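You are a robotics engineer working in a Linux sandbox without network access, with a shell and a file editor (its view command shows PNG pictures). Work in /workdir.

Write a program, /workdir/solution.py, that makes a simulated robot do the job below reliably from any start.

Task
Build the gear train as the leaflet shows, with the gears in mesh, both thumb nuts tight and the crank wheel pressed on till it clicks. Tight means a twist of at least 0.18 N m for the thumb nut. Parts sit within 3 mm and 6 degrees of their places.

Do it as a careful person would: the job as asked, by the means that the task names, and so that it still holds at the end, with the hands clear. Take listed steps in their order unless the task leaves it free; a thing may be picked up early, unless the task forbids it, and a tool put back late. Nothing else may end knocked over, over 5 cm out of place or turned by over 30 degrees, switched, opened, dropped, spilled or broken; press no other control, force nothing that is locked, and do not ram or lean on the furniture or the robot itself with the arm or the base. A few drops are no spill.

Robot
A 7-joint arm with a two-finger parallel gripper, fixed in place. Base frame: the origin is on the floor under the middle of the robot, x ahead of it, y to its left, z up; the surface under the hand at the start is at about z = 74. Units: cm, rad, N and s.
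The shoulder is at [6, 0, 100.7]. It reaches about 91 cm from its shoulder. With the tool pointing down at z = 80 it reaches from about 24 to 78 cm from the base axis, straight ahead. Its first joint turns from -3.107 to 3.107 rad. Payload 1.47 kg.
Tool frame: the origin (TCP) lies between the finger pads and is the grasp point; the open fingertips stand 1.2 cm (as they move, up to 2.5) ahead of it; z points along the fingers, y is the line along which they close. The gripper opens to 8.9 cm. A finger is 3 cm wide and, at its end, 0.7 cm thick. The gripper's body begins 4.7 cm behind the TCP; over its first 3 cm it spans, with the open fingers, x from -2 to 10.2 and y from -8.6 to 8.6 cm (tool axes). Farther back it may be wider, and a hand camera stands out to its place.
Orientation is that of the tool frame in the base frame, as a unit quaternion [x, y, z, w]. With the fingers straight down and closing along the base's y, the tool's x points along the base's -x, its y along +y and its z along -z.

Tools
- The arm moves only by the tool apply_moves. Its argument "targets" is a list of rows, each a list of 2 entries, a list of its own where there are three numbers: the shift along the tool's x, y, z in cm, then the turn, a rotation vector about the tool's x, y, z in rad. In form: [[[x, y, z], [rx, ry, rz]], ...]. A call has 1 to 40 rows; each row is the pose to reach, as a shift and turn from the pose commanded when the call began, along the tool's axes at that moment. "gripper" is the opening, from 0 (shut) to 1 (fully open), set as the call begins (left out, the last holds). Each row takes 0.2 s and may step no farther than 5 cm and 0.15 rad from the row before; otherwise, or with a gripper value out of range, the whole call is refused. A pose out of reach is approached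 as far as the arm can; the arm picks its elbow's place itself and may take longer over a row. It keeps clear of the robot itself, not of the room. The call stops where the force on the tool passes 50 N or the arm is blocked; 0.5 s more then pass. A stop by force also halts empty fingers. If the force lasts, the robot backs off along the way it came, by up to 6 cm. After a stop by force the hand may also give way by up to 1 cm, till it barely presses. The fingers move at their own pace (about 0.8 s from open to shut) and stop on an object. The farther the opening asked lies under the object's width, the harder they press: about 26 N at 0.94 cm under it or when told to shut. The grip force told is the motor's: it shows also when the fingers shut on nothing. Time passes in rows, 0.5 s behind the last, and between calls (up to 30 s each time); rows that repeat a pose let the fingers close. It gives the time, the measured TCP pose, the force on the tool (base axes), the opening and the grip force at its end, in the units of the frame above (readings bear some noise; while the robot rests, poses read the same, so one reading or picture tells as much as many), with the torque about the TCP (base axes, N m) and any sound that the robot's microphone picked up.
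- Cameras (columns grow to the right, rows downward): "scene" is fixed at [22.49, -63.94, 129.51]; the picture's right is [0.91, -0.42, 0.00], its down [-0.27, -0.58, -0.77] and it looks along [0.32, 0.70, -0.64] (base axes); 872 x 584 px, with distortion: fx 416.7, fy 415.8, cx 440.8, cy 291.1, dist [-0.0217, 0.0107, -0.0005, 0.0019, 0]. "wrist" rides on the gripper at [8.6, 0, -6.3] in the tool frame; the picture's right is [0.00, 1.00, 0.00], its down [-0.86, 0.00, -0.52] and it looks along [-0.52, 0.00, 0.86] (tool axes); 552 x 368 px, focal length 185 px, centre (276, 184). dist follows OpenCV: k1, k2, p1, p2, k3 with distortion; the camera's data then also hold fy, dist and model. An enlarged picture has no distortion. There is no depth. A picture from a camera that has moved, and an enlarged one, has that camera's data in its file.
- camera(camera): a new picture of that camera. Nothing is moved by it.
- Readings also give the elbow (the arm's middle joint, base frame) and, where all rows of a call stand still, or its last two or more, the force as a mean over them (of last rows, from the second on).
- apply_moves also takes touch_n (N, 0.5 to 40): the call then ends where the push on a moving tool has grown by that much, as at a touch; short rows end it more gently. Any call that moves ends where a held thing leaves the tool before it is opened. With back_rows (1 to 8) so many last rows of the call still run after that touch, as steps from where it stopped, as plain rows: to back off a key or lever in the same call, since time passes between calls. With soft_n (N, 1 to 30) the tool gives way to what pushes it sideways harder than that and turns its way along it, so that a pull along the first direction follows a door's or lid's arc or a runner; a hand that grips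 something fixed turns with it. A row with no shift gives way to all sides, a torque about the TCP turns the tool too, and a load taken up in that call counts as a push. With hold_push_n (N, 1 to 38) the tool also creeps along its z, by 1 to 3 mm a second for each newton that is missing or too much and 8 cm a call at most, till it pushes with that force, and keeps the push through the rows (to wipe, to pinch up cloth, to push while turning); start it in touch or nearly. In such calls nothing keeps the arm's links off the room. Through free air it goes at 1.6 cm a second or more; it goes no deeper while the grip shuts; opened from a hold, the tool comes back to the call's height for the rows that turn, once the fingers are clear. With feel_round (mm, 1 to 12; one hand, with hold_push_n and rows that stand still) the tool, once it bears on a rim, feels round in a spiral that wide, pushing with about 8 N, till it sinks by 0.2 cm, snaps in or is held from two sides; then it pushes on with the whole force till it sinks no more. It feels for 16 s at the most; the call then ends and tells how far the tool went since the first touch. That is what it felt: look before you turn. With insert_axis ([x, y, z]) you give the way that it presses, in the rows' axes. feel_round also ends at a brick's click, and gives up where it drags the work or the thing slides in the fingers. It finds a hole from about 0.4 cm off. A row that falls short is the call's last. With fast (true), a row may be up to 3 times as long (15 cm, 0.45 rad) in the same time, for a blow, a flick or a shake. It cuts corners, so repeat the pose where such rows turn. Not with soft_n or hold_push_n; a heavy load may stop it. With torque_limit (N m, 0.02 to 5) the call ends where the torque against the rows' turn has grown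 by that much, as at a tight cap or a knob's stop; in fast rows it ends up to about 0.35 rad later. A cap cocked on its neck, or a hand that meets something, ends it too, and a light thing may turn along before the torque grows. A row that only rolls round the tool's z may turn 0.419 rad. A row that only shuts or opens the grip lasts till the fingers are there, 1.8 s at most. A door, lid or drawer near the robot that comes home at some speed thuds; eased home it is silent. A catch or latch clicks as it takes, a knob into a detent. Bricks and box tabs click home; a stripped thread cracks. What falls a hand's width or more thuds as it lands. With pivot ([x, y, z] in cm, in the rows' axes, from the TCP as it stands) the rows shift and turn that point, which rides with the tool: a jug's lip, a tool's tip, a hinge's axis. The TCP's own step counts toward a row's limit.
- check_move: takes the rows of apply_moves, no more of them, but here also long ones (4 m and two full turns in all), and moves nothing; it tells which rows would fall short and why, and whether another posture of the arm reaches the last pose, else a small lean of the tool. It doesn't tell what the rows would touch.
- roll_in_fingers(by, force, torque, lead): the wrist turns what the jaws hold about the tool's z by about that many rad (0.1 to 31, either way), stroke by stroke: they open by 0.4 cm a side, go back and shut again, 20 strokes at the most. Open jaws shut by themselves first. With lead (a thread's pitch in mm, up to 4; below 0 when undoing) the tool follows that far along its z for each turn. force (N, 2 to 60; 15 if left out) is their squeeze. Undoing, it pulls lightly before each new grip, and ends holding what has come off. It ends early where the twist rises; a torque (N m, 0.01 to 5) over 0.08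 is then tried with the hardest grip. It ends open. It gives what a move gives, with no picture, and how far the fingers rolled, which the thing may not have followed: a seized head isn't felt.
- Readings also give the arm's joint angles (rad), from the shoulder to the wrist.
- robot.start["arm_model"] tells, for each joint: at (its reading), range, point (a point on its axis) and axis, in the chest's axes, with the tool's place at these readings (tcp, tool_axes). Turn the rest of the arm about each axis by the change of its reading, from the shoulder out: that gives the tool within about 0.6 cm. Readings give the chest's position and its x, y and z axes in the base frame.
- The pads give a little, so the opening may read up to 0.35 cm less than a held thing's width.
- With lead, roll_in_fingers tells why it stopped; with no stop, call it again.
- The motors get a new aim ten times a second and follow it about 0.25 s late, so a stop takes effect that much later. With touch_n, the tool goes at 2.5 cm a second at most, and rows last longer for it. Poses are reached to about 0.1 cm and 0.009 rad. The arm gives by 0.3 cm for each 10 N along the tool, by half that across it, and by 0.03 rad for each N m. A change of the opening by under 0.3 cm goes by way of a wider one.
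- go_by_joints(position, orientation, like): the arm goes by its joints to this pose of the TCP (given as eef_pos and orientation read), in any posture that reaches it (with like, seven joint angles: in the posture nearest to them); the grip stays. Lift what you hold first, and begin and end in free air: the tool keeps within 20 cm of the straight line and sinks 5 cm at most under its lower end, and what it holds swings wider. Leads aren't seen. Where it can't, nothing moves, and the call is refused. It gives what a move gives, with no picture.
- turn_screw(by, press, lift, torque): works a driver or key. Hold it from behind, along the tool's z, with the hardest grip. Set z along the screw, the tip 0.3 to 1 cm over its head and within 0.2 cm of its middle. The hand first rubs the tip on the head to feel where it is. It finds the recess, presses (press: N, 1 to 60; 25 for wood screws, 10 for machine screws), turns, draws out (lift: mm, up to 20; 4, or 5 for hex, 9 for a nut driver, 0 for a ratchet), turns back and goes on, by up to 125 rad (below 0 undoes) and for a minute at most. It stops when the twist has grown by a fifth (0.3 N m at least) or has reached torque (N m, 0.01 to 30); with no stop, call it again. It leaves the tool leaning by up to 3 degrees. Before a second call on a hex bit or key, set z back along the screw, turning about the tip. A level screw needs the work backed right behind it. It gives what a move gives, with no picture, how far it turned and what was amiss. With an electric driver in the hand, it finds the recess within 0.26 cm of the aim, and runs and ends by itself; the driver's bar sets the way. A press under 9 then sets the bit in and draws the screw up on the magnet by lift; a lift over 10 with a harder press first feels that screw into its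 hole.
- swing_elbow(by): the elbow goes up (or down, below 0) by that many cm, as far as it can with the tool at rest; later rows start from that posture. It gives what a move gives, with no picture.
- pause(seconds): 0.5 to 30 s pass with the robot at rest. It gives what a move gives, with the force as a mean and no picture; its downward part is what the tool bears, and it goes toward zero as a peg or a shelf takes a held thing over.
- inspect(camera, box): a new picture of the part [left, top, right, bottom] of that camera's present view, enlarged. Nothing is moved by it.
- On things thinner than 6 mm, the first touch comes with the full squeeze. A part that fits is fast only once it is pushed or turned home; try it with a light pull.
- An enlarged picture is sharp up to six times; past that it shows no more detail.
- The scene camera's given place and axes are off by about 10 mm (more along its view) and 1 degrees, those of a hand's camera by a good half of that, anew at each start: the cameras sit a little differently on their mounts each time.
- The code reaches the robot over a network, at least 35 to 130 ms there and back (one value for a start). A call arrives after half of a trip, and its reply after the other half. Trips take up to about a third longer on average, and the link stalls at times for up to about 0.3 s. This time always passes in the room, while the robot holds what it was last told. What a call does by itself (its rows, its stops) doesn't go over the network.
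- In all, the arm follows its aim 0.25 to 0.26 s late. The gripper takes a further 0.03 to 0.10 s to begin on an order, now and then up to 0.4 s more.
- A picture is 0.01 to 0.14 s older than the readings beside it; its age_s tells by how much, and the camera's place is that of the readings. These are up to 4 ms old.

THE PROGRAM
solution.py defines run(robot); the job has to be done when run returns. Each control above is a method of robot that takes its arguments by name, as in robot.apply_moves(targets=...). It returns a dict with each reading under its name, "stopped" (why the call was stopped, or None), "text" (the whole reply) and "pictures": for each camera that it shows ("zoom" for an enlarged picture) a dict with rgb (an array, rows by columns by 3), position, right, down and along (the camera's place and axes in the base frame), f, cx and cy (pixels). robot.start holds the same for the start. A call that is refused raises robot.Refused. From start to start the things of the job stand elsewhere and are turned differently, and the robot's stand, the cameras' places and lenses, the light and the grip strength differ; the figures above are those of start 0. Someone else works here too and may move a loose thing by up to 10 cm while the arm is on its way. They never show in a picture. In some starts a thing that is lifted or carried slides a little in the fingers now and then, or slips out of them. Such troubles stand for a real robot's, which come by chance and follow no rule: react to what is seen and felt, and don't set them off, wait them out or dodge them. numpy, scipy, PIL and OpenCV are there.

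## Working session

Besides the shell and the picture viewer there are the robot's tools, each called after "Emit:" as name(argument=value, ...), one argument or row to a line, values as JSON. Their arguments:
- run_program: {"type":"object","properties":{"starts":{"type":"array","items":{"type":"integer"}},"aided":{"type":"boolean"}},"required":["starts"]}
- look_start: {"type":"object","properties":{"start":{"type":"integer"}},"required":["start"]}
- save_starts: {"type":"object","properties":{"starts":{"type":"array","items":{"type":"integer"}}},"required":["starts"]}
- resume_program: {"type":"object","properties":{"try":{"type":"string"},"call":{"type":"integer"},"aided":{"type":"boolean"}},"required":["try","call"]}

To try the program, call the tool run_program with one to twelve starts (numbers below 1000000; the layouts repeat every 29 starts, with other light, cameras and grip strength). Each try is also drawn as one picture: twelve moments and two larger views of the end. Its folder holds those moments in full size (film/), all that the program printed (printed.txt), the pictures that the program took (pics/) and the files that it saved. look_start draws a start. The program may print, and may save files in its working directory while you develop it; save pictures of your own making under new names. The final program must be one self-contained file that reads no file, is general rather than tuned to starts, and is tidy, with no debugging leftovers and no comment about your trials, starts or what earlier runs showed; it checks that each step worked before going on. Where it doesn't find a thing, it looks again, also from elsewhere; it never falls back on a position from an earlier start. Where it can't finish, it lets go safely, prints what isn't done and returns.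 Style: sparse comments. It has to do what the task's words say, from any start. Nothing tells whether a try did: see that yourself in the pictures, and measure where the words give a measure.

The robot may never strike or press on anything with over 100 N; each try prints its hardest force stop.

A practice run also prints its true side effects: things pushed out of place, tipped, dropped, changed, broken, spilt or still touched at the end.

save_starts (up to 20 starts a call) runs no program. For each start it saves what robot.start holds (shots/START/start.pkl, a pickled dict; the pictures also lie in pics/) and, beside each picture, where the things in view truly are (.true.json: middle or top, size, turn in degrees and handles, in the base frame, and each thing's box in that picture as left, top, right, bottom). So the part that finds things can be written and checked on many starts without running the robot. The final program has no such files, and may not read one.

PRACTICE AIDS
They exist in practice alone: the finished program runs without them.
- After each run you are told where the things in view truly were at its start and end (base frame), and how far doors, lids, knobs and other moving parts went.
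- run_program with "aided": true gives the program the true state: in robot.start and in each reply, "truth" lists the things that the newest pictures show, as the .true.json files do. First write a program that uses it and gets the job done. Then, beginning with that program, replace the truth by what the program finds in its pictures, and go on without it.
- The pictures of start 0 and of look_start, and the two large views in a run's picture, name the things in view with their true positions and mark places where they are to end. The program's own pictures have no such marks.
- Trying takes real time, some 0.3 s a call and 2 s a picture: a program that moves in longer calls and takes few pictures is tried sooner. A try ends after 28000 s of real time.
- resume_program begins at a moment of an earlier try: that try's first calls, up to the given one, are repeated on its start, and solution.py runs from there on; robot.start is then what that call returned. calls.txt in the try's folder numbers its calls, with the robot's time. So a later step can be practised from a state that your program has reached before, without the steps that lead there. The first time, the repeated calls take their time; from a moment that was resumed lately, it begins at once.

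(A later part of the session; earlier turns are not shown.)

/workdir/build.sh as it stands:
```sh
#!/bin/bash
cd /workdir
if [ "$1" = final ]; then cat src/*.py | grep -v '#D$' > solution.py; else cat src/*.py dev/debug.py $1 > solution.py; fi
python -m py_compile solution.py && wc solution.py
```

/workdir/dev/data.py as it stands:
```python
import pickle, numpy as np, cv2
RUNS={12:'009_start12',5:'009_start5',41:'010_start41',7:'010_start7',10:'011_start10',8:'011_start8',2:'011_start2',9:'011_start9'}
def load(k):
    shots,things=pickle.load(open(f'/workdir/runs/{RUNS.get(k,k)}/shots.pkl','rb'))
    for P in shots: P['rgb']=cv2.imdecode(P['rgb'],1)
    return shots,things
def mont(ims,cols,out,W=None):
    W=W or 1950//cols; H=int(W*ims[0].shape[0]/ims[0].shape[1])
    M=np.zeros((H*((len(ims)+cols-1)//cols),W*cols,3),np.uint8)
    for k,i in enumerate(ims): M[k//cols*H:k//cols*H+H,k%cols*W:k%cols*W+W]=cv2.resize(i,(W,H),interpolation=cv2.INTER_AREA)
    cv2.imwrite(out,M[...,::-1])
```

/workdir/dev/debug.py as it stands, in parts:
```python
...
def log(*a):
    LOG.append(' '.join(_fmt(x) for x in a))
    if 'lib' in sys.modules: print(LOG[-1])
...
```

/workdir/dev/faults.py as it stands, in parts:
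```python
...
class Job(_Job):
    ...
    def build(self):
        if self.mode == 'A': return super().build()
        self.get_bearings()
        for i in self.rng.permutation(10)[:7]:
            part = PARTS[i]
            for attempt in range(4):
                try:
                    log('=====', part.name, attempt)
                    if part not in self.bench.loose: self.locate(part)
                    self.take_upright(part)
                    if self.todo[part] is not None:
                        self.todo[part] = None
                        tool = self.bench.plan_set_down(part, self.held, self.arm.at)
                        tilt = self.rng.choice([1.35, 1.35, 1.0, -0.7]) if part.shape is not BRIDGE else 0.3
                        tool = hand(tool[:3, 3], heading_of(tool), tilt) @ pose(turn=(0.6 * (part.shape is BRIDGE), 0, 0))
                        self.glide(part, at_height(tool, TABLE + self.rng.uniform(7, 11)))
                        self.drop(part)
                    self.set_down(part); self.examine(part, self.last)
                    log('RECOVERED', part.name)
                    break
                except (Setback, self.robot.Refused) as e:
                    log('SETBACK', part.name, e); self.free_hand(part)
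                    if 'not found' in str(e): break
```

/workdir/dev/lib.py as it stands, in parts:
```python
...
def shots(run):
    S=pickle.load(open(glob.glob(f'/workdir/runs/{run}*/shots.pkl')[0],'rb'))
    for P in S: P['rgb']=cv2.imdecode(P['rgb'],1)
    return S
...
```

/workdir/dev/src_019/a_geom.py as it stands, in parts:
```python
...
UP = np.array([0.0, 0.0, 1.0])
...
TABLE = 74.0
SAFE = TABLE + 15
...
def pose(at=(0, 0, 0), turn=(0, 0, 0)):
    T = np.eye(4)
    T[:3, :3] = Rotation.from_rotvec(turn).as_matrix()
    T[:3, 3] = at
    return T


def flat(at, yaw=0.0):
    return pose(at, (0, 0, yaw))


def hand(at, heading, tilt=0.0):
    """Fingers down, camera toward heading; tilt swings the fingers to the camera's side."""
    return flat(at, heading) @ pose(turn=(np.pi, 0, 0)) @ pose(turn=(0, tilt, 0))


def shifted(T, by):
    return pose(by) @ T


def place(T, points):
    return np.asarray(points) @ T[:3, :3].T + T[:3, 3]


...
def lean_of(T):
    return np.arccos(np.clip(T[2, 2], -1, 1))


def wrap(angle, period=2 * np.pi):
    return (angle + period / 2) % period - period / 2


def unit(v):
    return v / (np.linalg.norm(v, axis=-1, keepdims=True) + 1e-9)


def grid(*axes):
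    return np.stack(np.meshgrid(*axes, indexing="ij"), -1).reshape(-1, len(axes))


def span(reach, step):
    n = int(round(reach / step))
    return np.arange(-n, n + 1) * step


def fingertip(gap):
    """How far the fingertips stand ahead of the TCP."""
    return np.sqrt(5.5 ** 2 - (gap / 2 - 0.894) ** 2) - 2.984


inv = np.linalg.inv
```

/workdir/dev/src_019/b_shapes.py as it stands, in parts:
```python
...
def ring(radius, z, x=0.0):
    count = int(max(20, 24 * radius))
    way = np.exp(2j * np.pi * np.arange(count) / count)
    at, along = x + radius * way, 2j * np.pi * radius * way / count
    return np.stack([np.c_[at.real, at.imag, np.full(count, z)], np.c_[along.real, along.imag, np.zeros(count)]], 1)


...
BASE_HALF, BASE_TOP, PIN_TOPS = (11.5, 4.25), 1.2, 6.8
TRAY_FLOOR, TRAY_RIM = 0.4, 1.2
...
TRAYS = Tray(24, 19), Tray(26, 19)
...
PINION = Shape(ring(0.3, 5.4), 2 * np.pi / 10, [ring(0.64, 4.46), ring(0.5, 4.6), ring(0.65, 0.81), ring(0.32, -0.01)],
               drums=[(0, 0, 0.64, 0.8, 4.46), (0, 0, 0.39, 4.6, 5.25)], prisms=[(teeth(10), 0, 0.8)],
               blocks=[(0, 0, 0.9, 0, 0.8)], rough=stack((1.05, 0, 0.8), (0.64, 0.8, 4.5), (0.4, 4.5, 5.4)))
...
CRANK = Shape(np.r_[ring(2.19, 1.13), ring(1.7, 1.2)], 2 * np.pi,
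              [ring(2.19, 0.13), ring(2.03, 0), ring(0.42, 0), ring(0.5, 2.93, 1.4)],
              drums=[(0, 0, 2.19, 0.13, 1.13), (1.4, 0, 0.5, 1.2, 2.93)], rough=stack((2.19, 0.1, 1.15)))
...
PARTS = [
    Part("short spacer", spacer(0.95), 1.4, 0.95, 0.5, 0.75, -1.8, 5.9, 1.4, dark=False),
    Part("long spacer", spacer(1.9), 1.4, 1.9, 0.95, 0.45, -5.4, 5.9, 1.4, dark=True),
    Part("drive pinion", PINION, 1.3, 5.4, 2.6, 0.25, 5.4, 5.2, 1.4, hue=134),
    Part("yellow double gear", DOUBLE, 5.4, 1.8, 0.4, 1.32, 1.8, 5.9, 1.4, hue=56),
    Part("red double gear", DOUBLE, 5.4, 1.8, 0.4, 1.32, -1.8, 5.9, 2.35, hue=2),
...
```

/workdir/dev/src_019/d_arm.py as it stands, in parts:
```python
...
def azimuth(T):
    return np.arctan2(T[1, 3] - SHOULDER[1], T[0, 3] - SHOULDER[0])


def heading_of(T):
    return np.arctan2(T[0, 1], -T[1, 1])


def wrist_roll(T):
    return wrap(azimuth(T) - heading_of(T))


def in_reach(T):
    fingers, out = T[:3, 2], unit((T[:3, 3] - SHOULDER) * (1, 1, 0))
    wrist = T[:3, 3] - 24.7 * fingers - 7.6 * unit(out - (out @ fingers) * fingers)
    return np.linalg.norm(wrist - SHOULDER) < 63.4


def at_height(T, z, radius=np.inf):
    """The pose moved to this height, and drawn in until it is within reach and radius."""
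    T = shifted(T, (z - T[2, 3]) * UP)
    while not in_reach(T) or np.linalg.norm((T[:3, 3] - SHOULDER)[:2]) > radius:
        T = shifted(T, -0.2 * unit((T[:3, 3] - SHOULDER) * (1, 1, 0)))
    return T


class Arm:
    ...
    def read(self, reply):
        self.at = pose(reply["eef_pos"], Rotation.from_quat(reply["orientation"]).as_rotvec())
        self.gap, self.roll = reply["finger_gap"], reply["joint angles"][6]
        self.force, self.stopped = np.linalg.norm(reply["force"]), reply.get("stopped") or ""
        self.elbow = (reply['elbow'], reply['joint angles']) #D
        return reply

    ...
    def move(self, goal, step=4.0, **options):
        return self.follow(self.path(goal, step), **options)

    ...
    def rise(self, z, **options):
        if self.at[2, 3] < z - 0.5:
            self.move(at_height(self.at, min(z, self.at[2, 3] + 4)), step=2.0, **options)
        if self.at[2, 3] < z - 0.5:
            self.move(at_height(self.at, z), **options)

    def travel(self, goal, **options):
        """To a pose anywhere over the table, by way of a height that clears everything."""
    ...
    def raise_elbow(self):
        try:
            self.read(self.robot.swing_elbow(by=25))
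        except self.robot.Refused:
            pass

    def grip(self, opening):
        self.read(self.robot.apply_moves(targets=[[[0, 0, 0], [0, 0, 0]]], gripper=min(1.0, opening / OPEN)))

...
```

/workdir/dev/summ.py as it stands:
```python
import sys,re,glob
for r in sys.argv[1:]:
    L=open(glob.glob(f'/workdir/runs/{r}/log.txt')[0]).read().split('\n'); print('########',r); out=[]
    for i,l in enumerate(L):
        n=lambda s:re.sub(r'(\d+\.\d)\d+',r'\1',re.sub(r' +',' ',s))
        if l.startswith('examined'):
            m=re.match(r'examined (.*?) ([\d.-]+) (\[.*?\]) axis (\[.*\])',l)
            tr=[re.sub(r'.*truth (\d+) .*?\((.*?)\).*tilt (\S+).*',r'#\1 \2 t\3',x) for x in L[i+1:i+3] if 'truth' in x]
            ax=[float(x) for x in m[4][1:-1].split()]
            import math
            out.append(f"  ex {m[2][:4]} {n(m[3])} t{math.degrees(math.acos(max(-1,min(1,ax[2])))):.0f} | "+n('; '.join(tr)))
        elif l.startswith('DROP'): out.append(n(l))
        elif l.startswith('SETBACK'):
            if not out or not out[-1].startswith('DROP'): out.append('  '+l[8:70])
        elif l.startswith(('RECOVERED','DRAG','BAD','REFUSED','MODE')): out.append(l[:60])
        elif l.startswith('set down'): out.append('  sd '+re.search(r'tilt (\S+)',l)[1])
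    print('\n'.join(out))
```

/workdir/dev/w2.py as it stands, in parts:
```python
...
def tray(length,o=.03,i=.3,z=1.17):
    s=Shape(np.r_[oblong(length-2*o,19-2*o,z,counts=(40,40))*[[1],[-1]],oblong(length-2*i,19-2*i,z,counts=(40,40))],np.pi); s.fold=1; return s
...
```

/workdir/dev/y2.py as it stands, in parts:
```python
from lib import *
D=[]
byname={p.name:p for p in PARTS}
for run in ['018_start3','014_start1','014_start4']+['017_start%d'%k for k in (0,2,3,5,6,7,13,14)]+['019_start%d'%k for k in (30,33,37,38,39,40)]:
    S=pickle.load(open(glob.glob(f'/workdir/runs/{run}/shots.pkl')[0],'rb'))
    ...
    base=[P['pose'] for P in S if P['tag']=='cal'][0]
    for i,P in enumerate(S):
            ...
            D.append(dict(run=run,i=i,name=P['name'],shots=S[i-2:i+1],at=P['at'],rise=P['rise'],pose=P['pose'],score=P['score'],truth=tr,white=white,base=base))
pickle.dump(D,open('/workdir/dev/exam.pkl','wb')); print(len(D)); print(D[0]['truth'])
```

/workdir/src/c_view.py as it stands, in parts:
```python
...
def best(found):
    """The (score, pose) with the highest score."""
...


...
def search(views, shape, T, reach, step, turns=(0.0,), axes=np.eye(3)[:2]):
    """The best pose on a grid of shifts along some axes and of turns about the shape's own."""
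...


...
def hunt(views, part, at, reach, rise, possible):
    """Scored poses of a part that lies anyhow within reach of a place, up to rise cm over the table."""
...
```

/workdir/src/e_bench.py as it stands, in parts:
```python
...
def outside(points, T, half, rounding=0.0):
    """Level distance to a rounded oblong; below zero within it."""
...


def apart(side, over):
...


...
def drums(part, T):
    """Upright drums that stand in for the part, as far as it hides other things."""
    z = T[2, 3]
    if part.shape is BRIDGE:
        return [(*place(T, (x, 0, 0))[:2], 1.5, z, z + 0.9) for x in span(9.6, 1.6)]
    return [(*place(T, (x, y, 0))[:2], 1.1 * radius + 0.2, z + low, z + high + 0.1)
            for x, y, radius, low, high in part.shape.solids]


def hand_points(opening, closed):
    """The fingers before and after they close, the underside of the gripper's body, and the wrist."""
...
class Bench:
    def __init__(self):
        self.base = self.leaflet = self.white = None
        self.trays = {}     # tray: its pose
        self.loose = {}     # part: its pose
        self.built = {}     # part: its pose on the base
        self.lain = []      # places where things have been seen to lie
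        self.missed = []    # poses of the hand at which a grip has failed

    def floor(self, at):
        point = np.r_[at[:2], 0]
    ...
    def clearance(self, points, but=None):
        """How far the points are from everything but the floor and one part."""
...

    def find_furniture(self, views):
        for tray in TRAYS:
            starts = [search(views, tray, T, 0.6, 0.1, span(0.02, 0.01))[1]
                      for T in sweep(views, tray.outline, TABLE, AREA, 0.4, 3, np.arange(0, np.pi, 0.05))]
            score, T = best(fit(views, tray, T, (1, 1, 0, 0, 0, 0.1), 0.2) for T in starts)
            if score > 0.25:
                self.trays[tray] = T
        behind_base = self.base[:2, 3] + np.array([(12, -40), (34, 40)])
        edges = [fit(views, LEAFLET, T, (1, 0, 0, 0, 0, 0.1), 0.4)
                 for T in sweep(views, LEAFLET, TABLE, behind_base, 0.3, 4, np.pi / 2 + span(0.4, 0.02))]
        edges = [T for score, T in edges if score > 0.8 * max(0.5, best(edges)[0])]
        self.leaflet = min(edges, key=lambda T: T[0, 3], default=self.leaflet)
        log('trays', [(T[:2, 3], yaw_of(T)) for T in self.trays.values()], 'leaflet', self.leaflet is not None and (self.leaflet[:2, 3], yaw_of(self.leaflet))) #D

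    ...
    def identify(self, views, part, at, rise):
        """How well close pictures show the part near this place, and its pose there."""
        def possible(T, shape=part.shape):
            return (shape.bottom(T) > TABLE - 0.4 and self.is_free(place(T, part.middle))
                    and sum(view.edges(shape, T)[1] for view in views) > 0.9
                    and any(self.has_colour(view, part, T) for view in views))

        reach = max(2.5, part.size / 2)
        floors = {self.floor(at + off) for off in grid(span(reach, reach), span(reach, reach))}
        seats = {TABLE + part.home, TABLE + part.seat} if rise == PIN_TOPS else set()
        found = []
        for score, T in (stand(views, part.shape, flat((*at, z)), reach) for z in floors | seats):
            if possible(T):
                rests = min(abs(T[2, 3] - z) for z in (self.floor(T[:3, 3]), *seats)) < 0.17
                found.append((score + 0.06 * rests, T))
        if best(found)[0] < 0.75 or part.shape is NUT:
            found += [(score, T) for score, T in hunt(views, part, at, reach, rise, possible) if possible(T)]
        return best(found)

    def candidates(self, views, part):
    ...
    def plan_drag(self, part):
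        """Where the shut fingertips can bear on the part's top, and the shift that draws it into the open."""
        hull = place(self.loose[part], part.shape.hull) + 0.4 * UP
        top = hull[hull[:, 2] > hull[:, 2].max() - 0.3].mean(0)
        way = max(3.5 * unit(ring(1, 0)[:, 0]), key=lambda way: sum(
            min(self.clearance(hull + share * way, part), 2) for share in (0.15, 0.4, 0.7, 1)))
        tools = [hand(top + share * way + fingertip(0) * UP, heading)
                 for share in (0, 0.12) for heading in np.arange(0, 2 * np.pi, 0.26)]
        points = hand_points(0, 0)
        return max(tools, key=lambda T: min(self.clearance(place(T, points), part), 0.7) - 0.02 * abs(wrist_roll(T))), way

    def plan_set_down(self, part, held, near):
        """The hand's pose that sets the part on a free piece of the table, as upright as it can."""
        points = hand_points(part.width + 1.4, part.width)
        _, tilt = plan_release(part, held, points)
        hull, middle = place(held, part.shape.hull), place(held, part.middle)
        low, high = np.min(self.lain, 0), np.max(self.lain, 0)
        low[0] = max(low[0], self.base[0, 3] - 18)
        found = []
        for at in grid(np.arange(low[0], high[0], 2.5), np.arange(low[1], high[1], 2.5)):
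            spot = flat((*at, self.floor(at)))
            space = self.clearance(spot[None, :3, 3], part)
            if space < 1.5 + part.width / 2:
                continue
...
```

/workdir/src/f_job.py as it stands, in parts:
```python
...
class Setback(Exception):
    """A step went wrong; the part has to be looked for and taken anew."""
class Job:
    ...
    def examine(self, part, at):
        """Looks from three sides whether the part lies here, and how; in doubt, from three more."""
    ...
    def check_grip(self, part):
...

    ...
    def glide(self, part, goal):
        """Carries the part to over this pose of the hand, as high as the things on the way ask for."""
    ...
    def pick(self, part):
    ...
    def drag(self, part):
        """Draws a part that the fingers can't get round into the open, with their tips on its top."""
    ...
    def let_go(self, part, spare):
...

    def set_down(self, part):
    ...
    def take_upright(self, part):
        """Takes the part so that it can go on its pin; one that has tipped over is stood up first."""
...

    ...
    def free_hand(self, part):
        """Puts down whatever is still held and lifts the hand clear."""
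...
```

View /workdir/dev/z1.png

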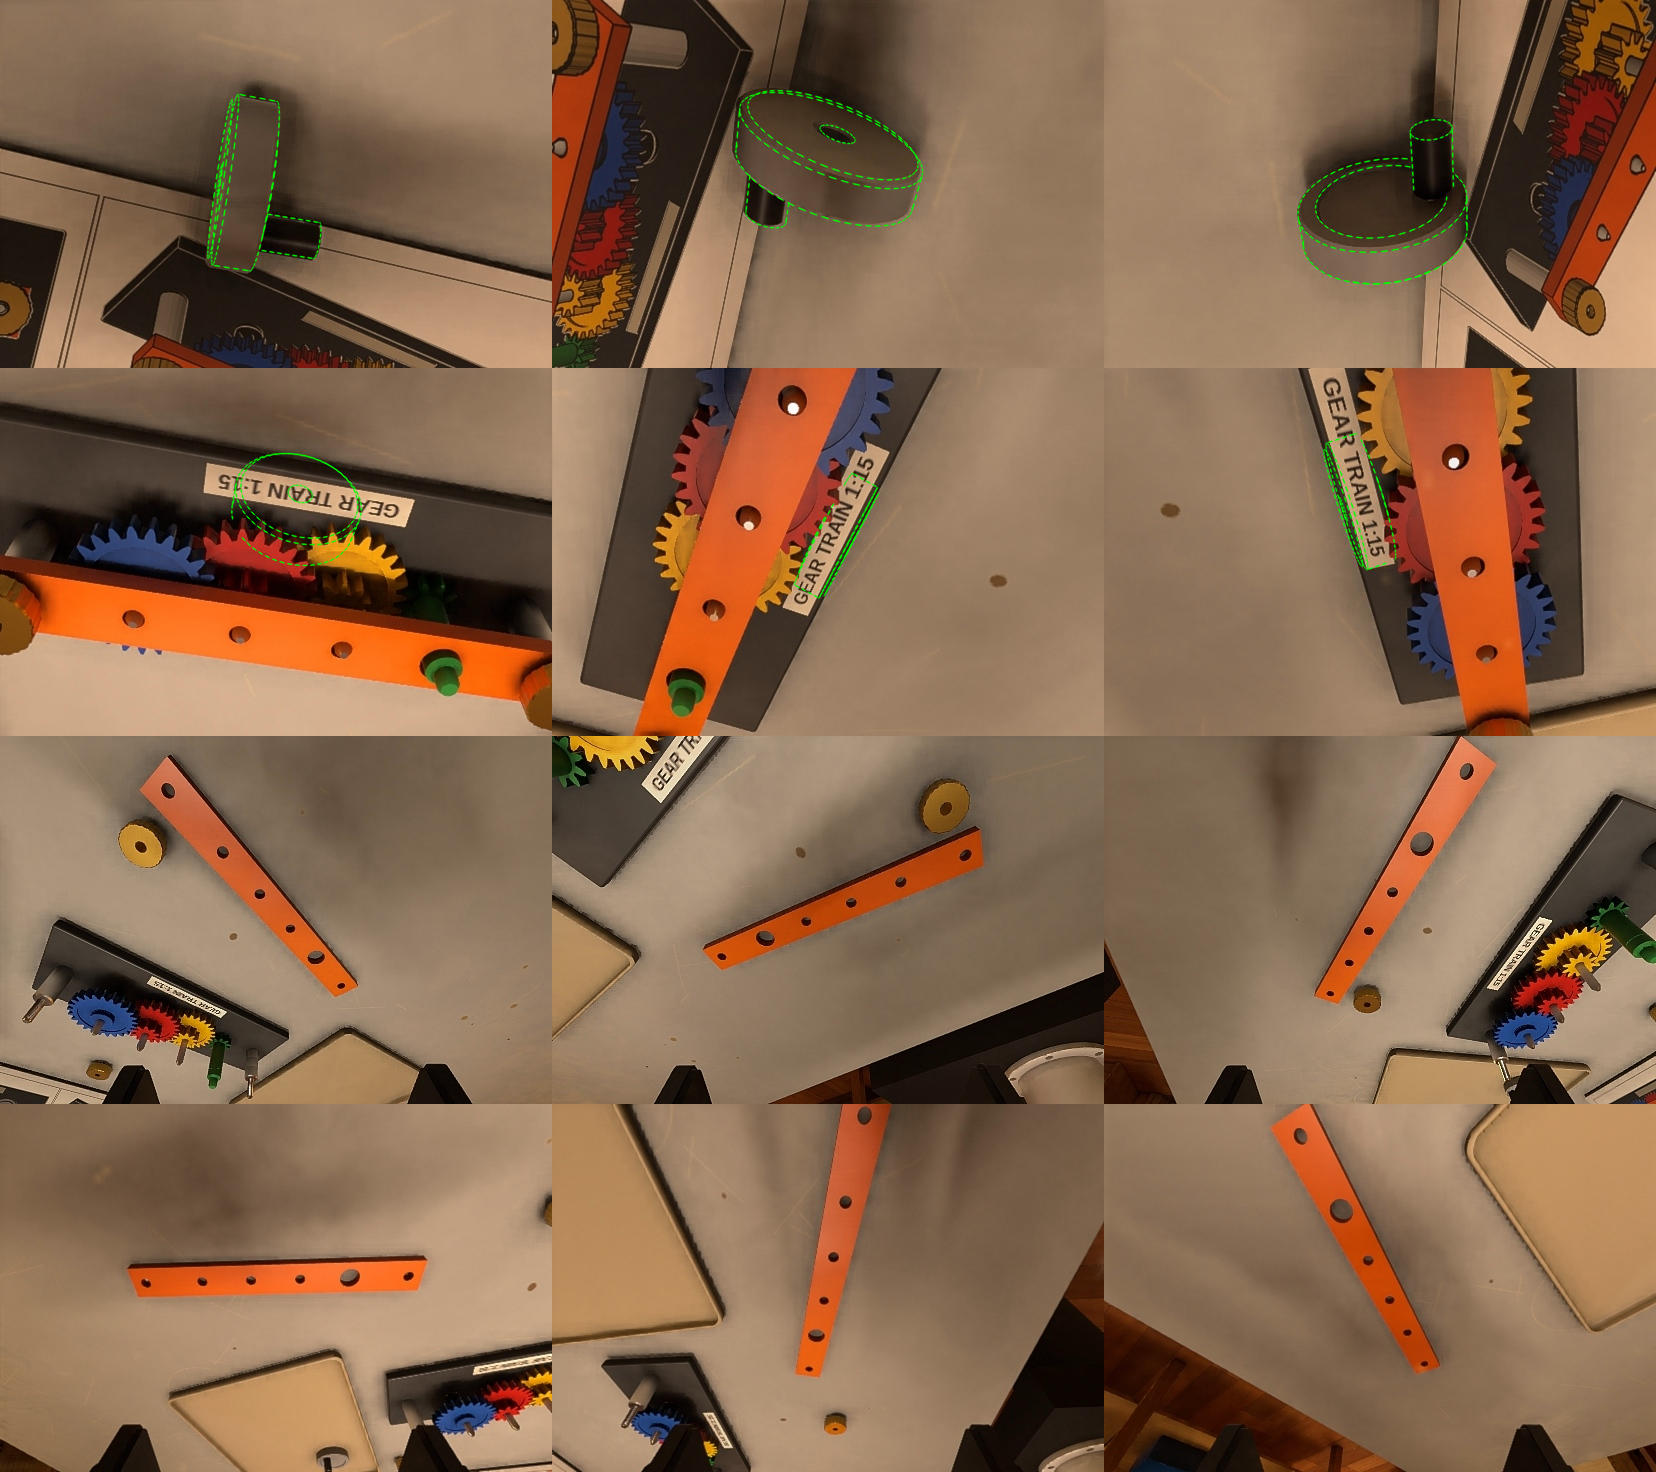

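```bash
cd /workdir; python - <<'EOF'
def sub(f,a,b,n=1):
    s=open(f).read(); assert s.count(a)==n,(f,a,s.count(a)); open(f,'w').write(s.replace(a,b))
sub('src/e_bench.py','''    def find_furniture(self, views):
''','''    def sunk(self, points):
        """How deep the points lie within the table, a tray's floor, the base or what is built on it."""
        z = points[:, 2] - TABLE
        gaps = [z, apart(outside(points, self.base, BASE_HALF), z - BASE_TOP)]
        gaps += [apart(outside(points, T, tray.half), z - TRAY_FLOOR) for tray, T in self.trays.items()]
        for part, T in self.built.items():
            local = place(inv(self.base @ T), points)
            gaps += [apart(np.linalg.norm(local[:, :2] - (x, y), axis=1) - radius,
                           np.maximum(low - local[:, 2], local[:, 2] - high))
                     for x, y, radius, low, high in part.shape.solids if part.shape is not PINION or high < 1]
        return -np.min(gaps)

    def find_furniture(self, views):
''')
sub('src/e_bench.py','''            found += [(score, T) for score, T in hunt(views, part, at, reach, rise, possible) if possible(T)]
        return best(found)
''','''            found += [(score, T) for score, T in hunt(views, part, at, reach, rise, possible) if possible(T)]
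        return best((score - 0.6 * max(0, self.sunk(place(T, part.shape.hull)) - 0.15), T) for score, T in found)
''')
sub('src/e_bench.py','''        way = max(3.5 * unit(ring(1, 0)[:, 0]), key=lambda way: sum(
            min(self.clearance(hull + share * way, part), 2) for share in (0.15, 0.4, 0.7, 1)))
        tools = [hand(top + share * way + fingertip(0) * UP, heading)
                 for share in (0, 0.12) for heading in np.arange(0, 2 * np.pi, 0.26)]
        points = hand_points(0, 0)
        return max(tools, key=lambda T: min(self.clearance(place(T, points), part), 0.7) - 0.02 * abs(wrist_roll(T))), way
''','''        points = hand_points(0, 0)

        def freedom(way):
            repeats = sum(np.linalg.norm(top - at) < 1.2 and np.linalg.norm(way - other) < 2.5 for at, other in self.drawn)
            return sum(min(self.clearance(hull + share * way, part), 2) for share in (0.15, 0.4, 0.7, 1)) - 3 * repeats

        def ease(tool):
            room = min(self.clearance(place(tool, points), part), 0.7)
            return room - 0.02 * abs(wrist_roll(tool)) - tool[2, 2] - 5 * (not in_reach(shifted(tool, 3 * UP)))

        way = max(3.5 * unit(ring(1, 0)[:, 0]), key=freedom)
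        self.drawn.append((top, way))
        return max((hand(top + share * way, heading, tilt) @ pose(-fingertip(0) * UP) for share, heading, tilt
                    in grid((0, 0.12), np.arange(0, 2 * np.pi, 0.26), span(0.4, 0.2))), key=ease), way
''')
sub('src/e_bench.py','''        self.missed = []    # poses of the hand at which a grip has failed
''','''        self.missed = []    # poses of the hand at which a grip has failed
        self.drawn = []     # places from which a part has been dragged, and which way
''')
EOF
cd dev; sed -i "s/(30,33,37,38,39,40)\]:/(30,33,37,38,39,40)]+['020_start%d'%k for k in (31,32,34,35,36,41,42,43)]:/" y2.py; python y2.py | head -1
cat > z4.py <<'EOF'
from lib import *
D=pickle.load(open('exam.pkl','rb'))
byname={p.name:p for p in PARTS}
import re
T_,F_=[],[]
for d in D:
    part=byname[d['name']]; T=d['pose']; tr=d['truth']
    if tr is None or d['run'][:3] not in ('019','020'): continue
    b=Bench(); b.base=d['base']
    L=open(f"/workdir/runs/{d['run']}/log.txt").read()
    m=re.search(r'trays \(\(\[(.*?)\] (\S+)\) \(\[(.*?)\] (\S+)\)\)',L)
    b.trays={TRAYS[0]:flat((*map(float,m[1].split()),74),float(m[2])),TRAYS[1]:flat((*map(float,m[3].split()),74),float(m[4]))}
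    for p in PARTS[:PARTS.index(part)]: b.built[p]=flat((p.along,0,p.home))
    dep=b.sunk(place(T,part.shape.hull))
    err=np.linalg.norm(place(T,part.middle)-tr['centre']); te=abs(wrap(np.degrees(lean_of(T))-tr['tilt'],180 if part.reversible else 360))
    good=err<0.8 and (te<8 or part.reversible)
    if good and dep>0.15: print('TRUE',d['run'],d['i'],d['name'],'%.2f depth %.2f'%(d['score'],dep),T[:3,3],'t',tr['tilt'])
    if not good and d['score']>0.8*part.sure*.9: print('   false',d['run'],d['i'],d['name'],'%.2f depth %.2f'%(d['score'],dep),T[:3,3])
EOF
python z4.py
```

```text
448
TRUE 019_start33 148 red double gear 0.24 depth 0.43 [51.811  8.198 74.39 ] t 15
   false 019_start38 99 first thumb nut 0.80 depth 0.21 [ 53.722 -11.337  73.79 ]
   false 020_start32 194 crank wheel 0.45 depth 0.93 [ 54.069 -12.57   76.31 ]
   false 020_start32 202 crank wheel 0.45 depth 0.98 [ 54.056 -10.861  76.264]
   false 020_start32 226 crank wheel 0.41 depth 0.81 [ 54.225 -12.347  76.805]
   false 020_start32 235 crank wheel 0.48 depth 0.56 [57.613 -8.324 77.063]
   false 020_start32 263 crank wheel 0.43 depth 0.56 [ 54.277 -12.223  77.016]
   false 020_start32 304 crank wheel 0.44 depth 0.95 [ 54.127 -12.729  76.374]
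   false 020_start32 342 crank wheel 0.47 depth 0.98 [ 54.082 -10.963  76.306]
   false 020_start32 349 crank wheel 0.45 depth 0.98 [ 53.896 -11.406  76.118]
   false 020_start32 373 crank wheel 0.46 depth 1.03 [ 54.115 -12.113  76.208]
   false 020_start43 202 second thumb nut 0.77 depth 0.37 [ 73.511 -13.069  73.663]
```

```bash
cd /workdir; python - <<'EOF'
def sub(f,a,b,n=1):
    s=open(f).read(); assert s.count(a)==n,(f,a,s.count(a)); open(f,'w').write(s.replace(a,b))
sub('src/e_bench.py',''' in part.shape.solids if part.shape is not PINION or high < 1]''',''' in part.shape.solids]''')
EOF
cat > dev/resume.py <<'EOF'


DONE = 9
_Job = Job
class Job(_Job):
    def get_bearings(self):
        self.arm.grip(9)
        super().get_bearings()
        self.bench.lain += [np.array([40., -20]), np.array([72., 10])]
        self.bench.loose.clear()
        for p in PARTS[:DONE]: self.bench.built[p] = flat((p.along, 0, p.home))
    def locate(self, part):
        if self.last is None: self.last = np.array([77.8, -13.5])
        super().locate(part)
EOF
./build.sh dev/resume.py; grep -n "pause" runs/020_start32/calls.txt; grep -A3 "DROP crank" runs/020_start32/log.txt | cut -c1-200;  grep -n "" runs/020_start32/calls.txt | sed -n '555,562p'
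```

```text
 1540  9366 75002 solution.py
135:135 182.5 s pause
184:184 269.9 s pause
402:402 633.2 s pause
567:567 1443.8 s pause
DROP crank wheel [ 59.926 -11.987  81.28 ]
SETBACK crank wheel it slipped from the fingers
  move [ 59.93 -11.97  87.8 ] 3 {} err [0.   0.01 0.02] [ 0. -0. -0.] F [0.8, -0.4, 0.1] gap 0.0 t 1446.3 
  move [ 59.93 -11.96  89.  ] 2 {} err [ 0.02  0.08 -0.08] [ 0. -0. -0.] F [-0.8, -0.5, -0.5] gap 0.0 t 1447.3 
555:555 1426.0 s go_by_joints
556:556 1427.3 s apply_moves
557:557 1427.3 s inspect
558:558 1428.6 s apply_moves
559:559 1429.8 s apply_moves
560:560 1430.7 s apply_moves
561:561 1430.8 s inspect
562:562 1434.4 s apply_moves
```

Emit:
resume_program(
  try="020_start32",
  call=570,
  aided=true,
)

```text
start 32: the program crashed; ended at 1179 s after 0 calls; force stops 0; side effects: none; picture: runs/021_start32/film.png
truly, at the start (base frame, cm): short spacer middle [40.5, 12.3, 74.5], turned -125.0 degrees; long spacer middle [70.8, -15.7, 74.9], turned -60.0 degrees; drive pinion middle [72.1, -10.4, 76.7], turned -89.0 degrees; yellow double gear middle [53.1, 17.2, 75.3], turned -88.0 degrees; red double gear middle [73.7, 0.1, 74.9], turned 153.0 degrees; blue output gear middle [68.9, 17.2, 75.0], turned -85.0 degrees; bridge plate middle [63.3, -40.7, 74.8], turned 4.0 degrees; thumb nut middle [73.3, -21.7, 74.7], turned -111.0 degrees; thumb nut middle [40.9, -12.0, 74.7], turned 1.0 degrees; crank wheel middle [68.5, -31.3, 75.9], turned -154.0 degrees; gear tray middle [61.0, 13.0, 74.6], turned -90.0 degrees; gear train base middle [58.0, -12.0, 77.3], turned -90.0 degrees
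truly, at the end (base frame, cm): drive pinion middle [58.0, -6.6, 78.1], turned -17.0 degrees; yellow double gear middle [58.0, -10.3, 76.3], turned -175.0 degrees; red double gear middle [58.0, -13.9, 77.2], turned 145.0 degrees; blue output gear middle [58.0, -17.4, 77.9], turned -170.0 degrees; bridge plate middle [58.0, -12.0, 79.0], turned -90.0 degrees; thumb nut middle [69.0, -15.5, 74.7], turned -111.0 degrees; thumb nut middle [58.0, -21.7, 80.1], turned -21.0 degrees; crank wheel middle [71.4, -8.3, 76.2], turned -149.0 degrees; gear train base middle [58.0, -12.1, 77.3], turned -90.0 degrees; fittings tray middle [62.9, -35.7, 74.6], turned -85.0 degrees; gear tray middle [61.0, 13.0, 74.6], turned -90.0 degrees; gear train leaflet middle [89.1, -13.0, 87.3], turned -91.0 degrees

Traceback (most recent call last):
  File "solution.py", line 1523, in run
    try: _run(robot)
         ~~~~^^^^^^^
  File "solution.py", line 1485, in run
    job = Job(robot)
  File "solution.py", line 1041, in __init__
    self.robot, self.arm, self.bench = robot, Arm(robot), Bench()
                                              ~~~^^^^^^^
  File "solution.py", line 613, in __init__
    eye = robot.start["pictures"]["wrist"]
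          ~~~~~~~~~~~~~~~~~~~~~~~^^^^^^^^^
KeyError: 'wrist'
```

```bash
cd /workdir; cat > dev/mini.py <<'EOF'


_Job = Job
class Job(_Job):
    def build(self):
        self.get_bearings()
        bench, arm = self.bench, self.arm
        for part, side in ((PARTS[9], 1), (PARTS[7], -1)):
            real = bench.plan_grip
            def tilted(p, spot, heading):
                tool, opening, room = real(p, spot, heading)
                w = place(spot, (0, 0, p.waist + 0.15))
                return hand(w, heading_of(tool), -0.3) @ pose((0, 0, 0.3 - fingertip(p.width))), opening, room
            bench.plan_grip = tilted
            self.pick(part)
            bench.plan_grip = real
            spots = [place(bench.leaflet, (a, 0, 0)) for a in span(12, 1)]
            at = max(spots, key=lambda s: min(np.linalg.norm(s[:2] - T[:2, 3]) for p, T in bench.loose.items()) - 0.1 * abs(s[1])) - (3.8, 0, 0)
            tool = hand((0, 0, 0), side * np.pi / 2, 1.27)
            hull = place(tool @ self.held, part.shape.hull)
            low = min(hull[:, 2].min(), place(tool, hand_points(part.width + 1, part.width))[:, 2].min() - 0.1)
            tool = shifted(tool, at - (*hull.mean(0)[:2], low))
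            while bench.clearance(place(tool, hand_points(part.width + 1, part.width)), part) < 0.1 and tool[0, 3] > 68: tool = shifted(tool, (-0.3, 0, 0))
            log('stage', tool[:3, 3])
            self.glide(part, tool); arm.raise_elbow()
            arm.move(shifted(tool, -0.2 * UP), step=0.3, touch_n=3)
            self.check_grip(part)
            self.let_go(part, 1.0)
            arm.grip(0)
            # roll it toward the leaflet with the fingertips
            self.locate(part)
            tool, way = bench.plan_drag(part)
            gap = bench.clearance(place(bench.loose[part], part.shape.hull), part)
            log('gap', gap, 'tool', tool[:3, 3], tool[:3, 2])
            arm.travel(at_height(tool, TABLE + 11), gripper=0.0)
            arm.move(shifted(tool, -0.8 * UP), step=0.4, touch_n=2)
            arm.move(shifted(arm.at, (min(gap * 1.5, 3), 0, 0)), step=0.25, hold_push_n=3, soft_n=8)
            arm.rise(SAFE); bench.loose.pop(part); bench.drawn.clear()
            self.last = self.last + (1.5, 0)
            for attempt in range(6):
                try:
                    log('=====', part.name, attempt)
                    self.locate(part)
                    if attempt == 0:
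                        self.last = place(bench.loose[part], part.middle)[:2]
                        self.drag(part); raise Setback('dragged')
                    self.take_upright(part); self.set_down(part); log('RECOVERED', part.name)
                    self.examine(part, self.last)
                    break
                except (Setback, self.robot.Refused) as e:
                    log('SETBACK', part.name, e); self.free_hand(part)
EOF
./build.sh dev/mini.py
```

```text
 1577  9585 77343 solution.py
```

Emit:
run_program(
  starts=[3,0],
  aided=true,
)

```text
start 3: the program ran to its end; ended at 94 s after 70 calls; force stops 0; side effects: none; picture: runs/022_start3/film.png
truly, at the start (base frame, cm): short spacer middle [40.5, 12.3, 74.5], turned -125.0 degrees; long spacer middle [70.8, -15.7, 74.9], turned -60.0 degrees; drive pinion middle [72.1, -10.4, 76.7], turned -89.0 degrees; yellow double gear middle [53.1, 17.2, 75.3], turned -88.0 degrees; red double gear middle [73.7, 0.1, 74.9], turned 153.0 degrees; blue output gear middle [68.9, 17.2, 75.0], turned -85.0 degrees; bridge plate middle [63.3, -40.7, 74.8], turned 4.0 degrees; thumb nut middle [73.3, -21.7, 74.7], turned -111.0 degrees; thumb nut middle [40.9, -12.0, 74.7], turned 1.0 degrees; crank wheel middle [68.5, -31.3, 75.9], turned -154.0 degrees; gear train base middle [58.0, -12.0, 77.3], turned -90.0 degrees; gear tray middle [61.0, 13.0, 74.6], turned -90.0 degrees
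truly, at the end (base frame, cm): short spacer middle [40.5, 12.3, 74.5], turned -125.0 degrees; long spacer middle [70.8, -15.7, 74.9], turned -60.0 degrees; drive pinion middle [72.1, -10.4, 76.7], turned -89.0 degrees; yellow double gear middle [53.1, 17.2, 75.3], turned -88.0 degrees; red double gear middle [73.7, 0.1, 74.9], turned 153.0 degrees; blue output gear middle [68.9, 17.2, 75.0], turned -85.0 degrees; bridge plate middle [63.3, -40.7, 74.8], turned 4.0 degrees; thumb nut middle [73.3, -21.7, 74.7], turned -111.0 degrees; thumb nut middle [40.9, -12.0, 74.7], turned 1.0 degrees; crank wheel middle [68.5, -31.3, 75.9], turned -153.0 degrees; fittings tray middle [62.9, -35.7, 74.6], turned -85.0 degrees; gear train base middle [58.0, -12.0, 77.3], turned -90.0 degrees; gear train leaflet middle [89.1, -13.0, 87.3], turned -91.0 degrees
Stopped (the fingers did not get hold of it). Not mounted: short spacer, long spacer, drive pinion, yellow double gear, red double gear, blue output gear, bridge plate, first thumb nut, second thumb nut, crank wheel.

start 0: the program ran to its end; ended at 710 s after 334 calls; force stops 0; side effects: none; picture: runs/022_start0/film.png
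truly, at the start (base frame, cm): short spacer middle [72.8, -3.2, 74.5], turned 105.0 degrees; long spacer middle [72.9, 1.4, 74.9], turned 43.0 degrees; drive pinion middle [65.5, 18.0, 77.1], turned -94.0 degrees; yellow double gear middle [53.1, 27.2, 75.3], turned -88.0 degrees; red double gear middle [43.7, 21.0, 74.9], turned -55.0 degrees; blue output gear middle [68.9, 27.2, 75.0], turned -85.0 degrees; bridge plate middle [62.0, -31.1, 74.8], turned 3.0 degrees; thumb nut middle [42.6, -14.5, 74.7], turned -46.0 degrees; thumb nut middle [41.9, -8.7, 74.7], turned -64.0 degrees; crank wheel middle [67.5, -21.8, 75.9], turned -155.0 degrees; gear tray middle [61.0, 23.0, 74.6], turned -90.0 degrees; gear train base middle [58.0, -2.0, 77.3], turned -90.0 degrees
truly, at the end (base frame, cm): short spacer middle [72.7, -3.2, 74.5], turned 104.0 degrees; long spacer middle [72.9, 1.4, 74.9], turned 43.0 degrees; drive pinion middle [65.5, 18.0, 77.1], turned -94.0 degrees; yellow double gear middle [53.1, 27.2, 75.3], turned -88.0 degrees; red double gear middle [43.7, 21.0, 74.9], turned -55.0 degrees; blue output gear middle [68.9, 27.2, 75.0], turned -85.0 degrees; bridge plate middle [62.0, -31.1, 74.8], turned 3.0 degrees; thumb nut middle [42.6, -14.5, 74.7], turned -46.0 degrees; thumb nut middle [42.0, -3.7, 74.7], turned -165.0 degrees; crank wheel middle [42.0, 6.5, 75.5], turned -27.0 degrees; gear train base middle [58.0, -2.0, 77.3], turned -90.0 degrees; fittings tray middle [61.7, -26.1, 74.6], turned -87.0 degrees; gear tray middle [61.0, 23.0, 74.6], turned -90.0 degrees
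Built, but the crank wheel was not heard to click.
```

```bash
cd /workdir/dev; python summ.py 022_start0 | cut -c1-140; grep -E "^(stage|gap|grip)" ../runs/022_start0/log.txt | cut -c1-170; grep -A6 "^DRAG" ../runs/022_start0/log.txt | cut -c1-200; tail -14 ../runs/022_start3/log.txt | cut -c1-220
```

```text
######## 022_start0
  ex 0.67 [ 61.2 -18.7 76.7] t142 | #28 62.1 -18.3 75.5 t140
  ex 0.23 [ 61.5 -18.0 77.0] t154 | #31 62.1 -18.3 75.5 t140
  ex 0.71 [ 61.2 -18.7 76.7] t141 | #52 62.1 -18.3 75.5 t140
DRAG crank wheel [ 62.571 -17.987  80.726] [-0.  -3.5  0. ]
  crank wheel dragged
  ex 0.69 [ 61.2 -18.7 76.7] t142 | #55 62.1 -18.3 75.5 t140
  sd 1.200
  crank wheel it had to be stood up
  ex 0.93 [42.1 5.7 73.9] t0 | #60 42.1 5.8 75.5 t0
  sd 0.000
RECOVERED crank wheel
  ex 0.91 [41.9 6.4 73.9] t0 | #65 42.0 6.5 75.5 t0
  ex 0.75 [ 71.0 -14.0 75.3] t177 | #70 42.6 -14.5 74.7 t0; #70 71.0 -14.0 74.7 t180
  ex 0.75 [ 72.0 -14.0 75.3] t180 | #73 42.6 -14.5 74.7 t0; #73 72.1 -14.1 74.7 t180
DRAG first thumb nut [ 72.07  -14.077  78.15 ] [0.  3.5 0. ]
  first thumb nut dragged
  ex 0.81 [ 72.1 -10.7 75.2] t177 | 
  sd 1.200
  first thumb nut it had to be stood up
  ex 0.65 [41.6 -4.8 75.2] t89 | #81 42.6 -14.5 74.7 t0; #81 42.0 -4.2 75.3 t90
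  sd 1.200
  first thumb nut it had to be stood up
  ex 0.95 [41.8 -3.5 74. ] t0 | #86 42.6 -14.5 74.7 t0; #86 41.9 -3.6 74.7 t0
  sd 0.000
RECOVERED first thumb nut
  ex 0.96 [42.0 -3.6 73.9 ] t0 | #91 42.6 -14.5 74.7 t0; #91 42.0 -3.7 74.7 t0
grip crank wheel [ 67.481 -21.718  74.4  ] 0.000 ([4.713 0.    0.    0.    0.    1.4  ] back 0.100 room 2.370 cost 0.000)
grip crank wheel [ 67.464 -21.778  74.4  ] 0.000 ([-1.57  0.    0.    0.    0.    1.4 ] back 0.100 room 2.389 cost 0.000)
stage [ 67.925 -18.03   76.962]
gap 0.124 tool [ 62.567 -17.953  80.731] [-0. -0. -1.]
grip crank wheel [ 61.248 -18.748  76.726] 2.477 ([ 0.509  0.     0.     0.    -0.6    1.4  ] back 0.000 room 0.211 cost 6.320)
grip crank wheel [ 61.203 -18.741  76.726] 2.477 ([ 0.499  0.     0.     0.    -0.6    1.4  ] back 0.000 room 0.221 cost 5.967)
grip crank wheel [42.111  5.778 74.   ] 0.000 ([4.713 0.    0.    0.    0.    1.4  ] back 0.100 room 6.388 cost 0.000)
grip crank wheel [42.143  5.79  74.   ] 0.000 ([-1.57  0.    0.    0.    0.    1.4 ] back 0.100 room 6.363 cost 0.000)
grip first thumb nut [41.982 -8.674 74.   ] 0.000 ([4.713 0.    0.    0.    0.    1.4  ] back 0.000 room 3.091 cost 0.000)
grip first thumb nut [41.988 -8.677 74.   ] 0.000 ([-1.57  0.    0.    0.    0.    1.4 ] back 0.000 room 3.090 cost 0.000)
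stage [ 71.043 -13.684  76.962]
gap 0.690 tool [ 71.034 -14.059  78.155] [-0. -0. -1.]
grip first thumb nut [ 72.18  -10.79   75.286] 3.105 ([ 6.284  0.     0.     0.5   -0.     1.4  ] back 0.234 room 0.755 cost 22.679)
grip first thumb nut [ 72.159 -10.84   75.286] 3.105 ([ 0.001  0.     0.     0.5   -0.     1.4  ] back 0.234 room 0.771 cost 22.448)
grip first thumb nut [41.609 -4.801 75.291] 1.553 ([ 0.985  0.     0.     1.    -0.225  1.4  ] back 0.021 room 1.572 cost 2.408)
grip first thumb nut [41.56  -4.797 75.291] 1.553 ([ 0.973  0.     0.     1.    -0.225  1.4  ] back 0.021 room 1.542 cost 2.027)
grip first thumb nut [41.885 -3.566 74.   ] 0.000 ([4.713 0.    0.    0.    0.    1.4  ] back 0.000 room 6.101 cost 0.000)
grip first thumb nut [41.893 -3.567 74.   ] 0.000 ([-1.57  0.    0.    0.    0.    1.4 ] back 0.000 room 6.101 cost 0.000)
DRAG crank wheel [ 62.571 -17.987  80.726] [-0.  -3.5  0. ]
  move [ 62.571 -17.987  85.   ] 2 {'gripper': 0.0} err [ 0.039  0.107 -0.04 ] [ 0.002 -0.002  0.   ] F [-0.2, 0.6, 0.5] gap 0.9 t 262.7 
  move [ 62.571 -17.987  79.926] 14 {'touch_n': 2} err [-0.061 -0.183  0.584] [-0.005  0.007 -0.   ] F [-0.2, 0.4, -0.1] gap 0.0 t 266.0 stopped in row 13: the force on the tool changed by as much as 
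  move [ 62.51 -21.67  80.51] 15 {'hold_push_n': 3, 'soft_n': 8} err [ 0.   -0.   -1.21] [ 0.001 -0.006  0.   ] F [-0.2, 0.2, -0.5] gap 0.0 t 269.7 
  move [ 62.51 -21.67  83.3 ] 3 {} err [0.1  0.06 0.16] [ 0. -0. -0.] F [0.6, -0.1, 0.6] gap 0.0 t 270.9 
  move [ 62.61 -21.61  89.  ] 3 {} err [ 0.05 -0.16 -0.28] [ 0. -0. -0.] F [-0.1, -0.2, 0.5] gap 0.0 t 272.2 
SETBACK crank wheel dragged
--
DRAG first thumb nut [ 72.07  -14.077  78.15 ] [0.  3.5 0. ]
  move [ 72.07  -14.077  85.   ] 3 {'gripper': 0.0} err [-0.01   0.117  0.28 ] [-0.002  0.002  0.   ] F [0.4, -0.5, -0.8] gap 0.0 t 499.4 
  move [ 72.07  -14.077  77.35 ] 21 {'touch_n': 2} err [-0.07  -0.183  0.47 ] [-0.002  0.002  0.   ] F [0.0, -0.2, 1.2] gap 0.0 t 504.1 stopped in row 20: the force on the tool changed by as much as w
  move [ 72.   -10.76  77.82] 15 {'hold_push_n': 3, 'soft_n': 8} err [ 0.05 -0.01  0.01] [-0.003 -0.004  0.002] F [-0.2, -0.8, 3.3] gap 0.0 t 507.8 
  move [ 72.05 -10.77  81.83] 3 {} err [ 0.    0.06 -0.21] [ 0.007  0.005 -0.   ] F [0.9, 0.1, 0.0] gap 0.0 t 509.0 
  move [ 72.05 -10.71  89.  ] 3 {} err [0.1  0.24 0.12] [-0.    -0.002 -0.   ] F [0.2, -0.7, 0.3] gap 0.0 t 510.3 
SETBACK first thumb nut dragged
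  move [ 68.498 -31.902  77.167] 2 {} err [-1.158  0.582  0.963] [-0.002 -0.005 -0.002] F [0.7, 0.2, 0.1] gap 5.79 t 82.2 out of reach, approached as far as the arm can: row 1 (row 1: the arm is stretched; short by 1.7 c
  move [ 68.498 -31.902  77.167] 2 {} err [-1.148  0.582  0.973] [-0.002 -0.005 -0.002] F [-0.5, -0.1, -0.2] gap 5.79 t 83.0 out of reach, approached as far as the arm can: row 1 (row 1: the arm is stretched; short by 1.
  move [ 68.498 -31.902  77.167] 2 {} err [-1.168  0.572  0.843] [-0.002 -0.005 -0.002] F [0.6, -0.8, -0.2] gap 5.79 t 83.9 out of reach, approached as far as the arm can: row 1 (row 1: the arm is stretched; short by 1.6
  move [ 68.498 -31.902  77.167] 2 {} err [-1.138  0.552  0.823] [-0.003 -0.007 -0.001] F [0.1, -0.2, 1.2] gap 5.79 t 84.7 out of reach, approached as far as the arm can: row 1 (row 1: the arm is stretched; short by 1.6 
  move [ 68.498 -31.902  77.167] 2 {} err [-1.118  0.532  0.813] [-0.003 -0.007 -0.001] F [-0.6, 0.4, 1.7] gap 5.79 t 85.6 out of reach, approached as far as the arm can: row 1 (row 1: the arm is stretched; short by 1.5 
  move [ 68.498 -31.902  77.167] 2 {} err [-1.068  0.562  0.803] [-0.003 -0.009 -0.003] F [-0.9, -0.1, 2.4] gap 5.79 t 86.4 out of reach, approached as far as the arm can: row 1 (row 1: the arm is stretched; short by 1.4
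  move [ 68.498 -31.902  77.167] 2 {} err [-1.048  0.572  0.773] [-0.003 -0.01  -0.001] F [-0.2, -0.2, 3.7] gap 5.79 t 87.3 out of reach, approached as far as the arm can: row 1 (row 1: the arm is stretched; short by 1.4
  move [ 68.498 -31.902  77.167] 2 {} err [-1.008  0.542  0.743] [-0.003 -0.012 -0.002] F [0.0, 1.0, 3.6] gap 5.82 t 88.3 out of reach, approached as far as the arm can: row 1 (row 1: the arm is stretched; short by 1.3 c
  move [ 68.498 -31.902  77.167] 2 {} err [-0.958  0.562  0.693] [-0.005 -0.014 -0.001] F [0.1, -0.3, 4.3] gap 5.82 t 89.2 out of reach, approached as far as the arm can: row 1 (row 1: the arm is stretched; short by 1.4 
  move [ 68.498 -31.902  77.167] 2 {} err [-0.918  0.582  0.713] [-0.005 -0.014 -0.001] F [0.5, 0.2, 3.6] gap 5.82 t 90.0 out of reach, approached as far as the arm can: row 1 (row 1: the arm is stretched; short by 1.2 c
  move [ 68.498 -31.902  77.167] 2 {} err [-0.928  0.602  0.723] [-0.012 -0.01   0.   ] F [-0.4, -0.3, 4.5] gap 5.82 t 90.8 out of reach, approached as far as the arm can: row 1 (row 1: the arm is stretched; short by 1.3
  move [ 65.965 -30.484  81.89 ] 4 {} err [-0.155  0.024 -0.27 ] [ 0.002  0.007 -0.   ] F [0.3, -0.8, 0.2] gap 5.79 t 92.3 
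  move [ 63.671 -29.371  94.   ] 5 {} err [ 0.009 -0.179  0.04 ] [ 0.  0. -0.] F [0.3, -0.2, 0.4] gap 5.79 t 93.9 
cpu 19.615
```

```bash
cd /workdir; cat > dev/mini.py <<'EOF'


_Job = Job
class Job(_Job):
    def build(self):
        self.get_bearings()
        bench, arm = self.bench, self.arm
        far = [p for p, T in bench.loose.items() if T[0, 3] > 70.5 and abs(T[1, 3] - bench.base[1, 3]) < 16 and p.shape is not PINION and p.name != 'long spacer']
        for part in far[:3]:
            self.last = bench.loose[part][:2, 3]
            T = bench.loose[part]
            gap = place(inv(bench.leaflet), T[:3, 3])[1] - part.shape.radius
            top = place(T, (0, 0, part.height if part.shape is not CRANK else 1.2)) - (0.4 * part.shape.radius * (part.shape is CRANK), 0, 0)
            tool = hand(top, azimuth(T), 0.35) @ pose((1.2, 0, -fingertip(0)))
            tool = shifted(tool, (top - place(tool, (1.2, 0, fingertip(0)))))
            log('stage', part.name, gap)
            arm.travel(at_height(tool, TABLE + 11), gripper=0.0)
            arm.move(shifted(tool, 2 * UP))
            arm.move(shifted(tool, -0.8 * UP), step=0.4, touch_n=2)
            arm.move(shifted(arm.at, (gap - 0.1, 0, 0)), step=0.25, hold_push_n=3, soft_n=8)
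            arm.rise(SAFE); bench.loose.pop(part)
            self.last = self.last + (gap, 0)
            for attempt in range(6):
                try:
                    log('=====', part.name, attempt)
                    self.locate(part)
                    if attempt == 0:
                        self.last = place(bench.loose[part], part.middle)[:2]
                        self.drag(part); raise Setback('dragged')
                    self.take_upright(part); self.set_down(part); log('RECOVERED', part.name)
                    self.examine(part, self.last)
                    break
                except (Setback, self.robot.Refused) as e:
                    log('SETBACK', part.name, e); self.free_hand(part)
EOF
./build.sh dev/mini.py; cd dev; cat > z5.py <<'EOF'
from lib import *
S=shots('020_start32'); P=S[392]; part=PARTS[9]
b=Bench(); b.base=flat((58,-12,74),np.pi/2); b.leaflet=flat((79.72,-13,74),1.55); b.loose[part]=P['pose']
for i in range(3):
    T,w=b.plan_drag(part); print(T[:3,3],T[:3,2],w,in_reach(shifted(T,3*UP)),b.clearance(place(T,hand_points(0,0)),part),wrist_roll(T))
EOF
python z5.py
```

```text
 1560  9500 76380 solution.py
[ 77.163 -14.27   81.039] [ 0.19  -0.059 -0.98 ] [-3.5  0.   0. ] True 0.8278316951804541 0.10528871526224837
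[ 77.286 -13.973  81.039] [ 0.19  -0.059 -0.98 ] [-2.475  2.475  0.   ] True 0.734381452998538 0.10963017796449126
[ 77.286 -14.567  81.039] [ 0.19  -0.059 -0.98 ] [-2.475 -2.475  0.   ] True 0.7245002549662913 0.1016190293331336
```

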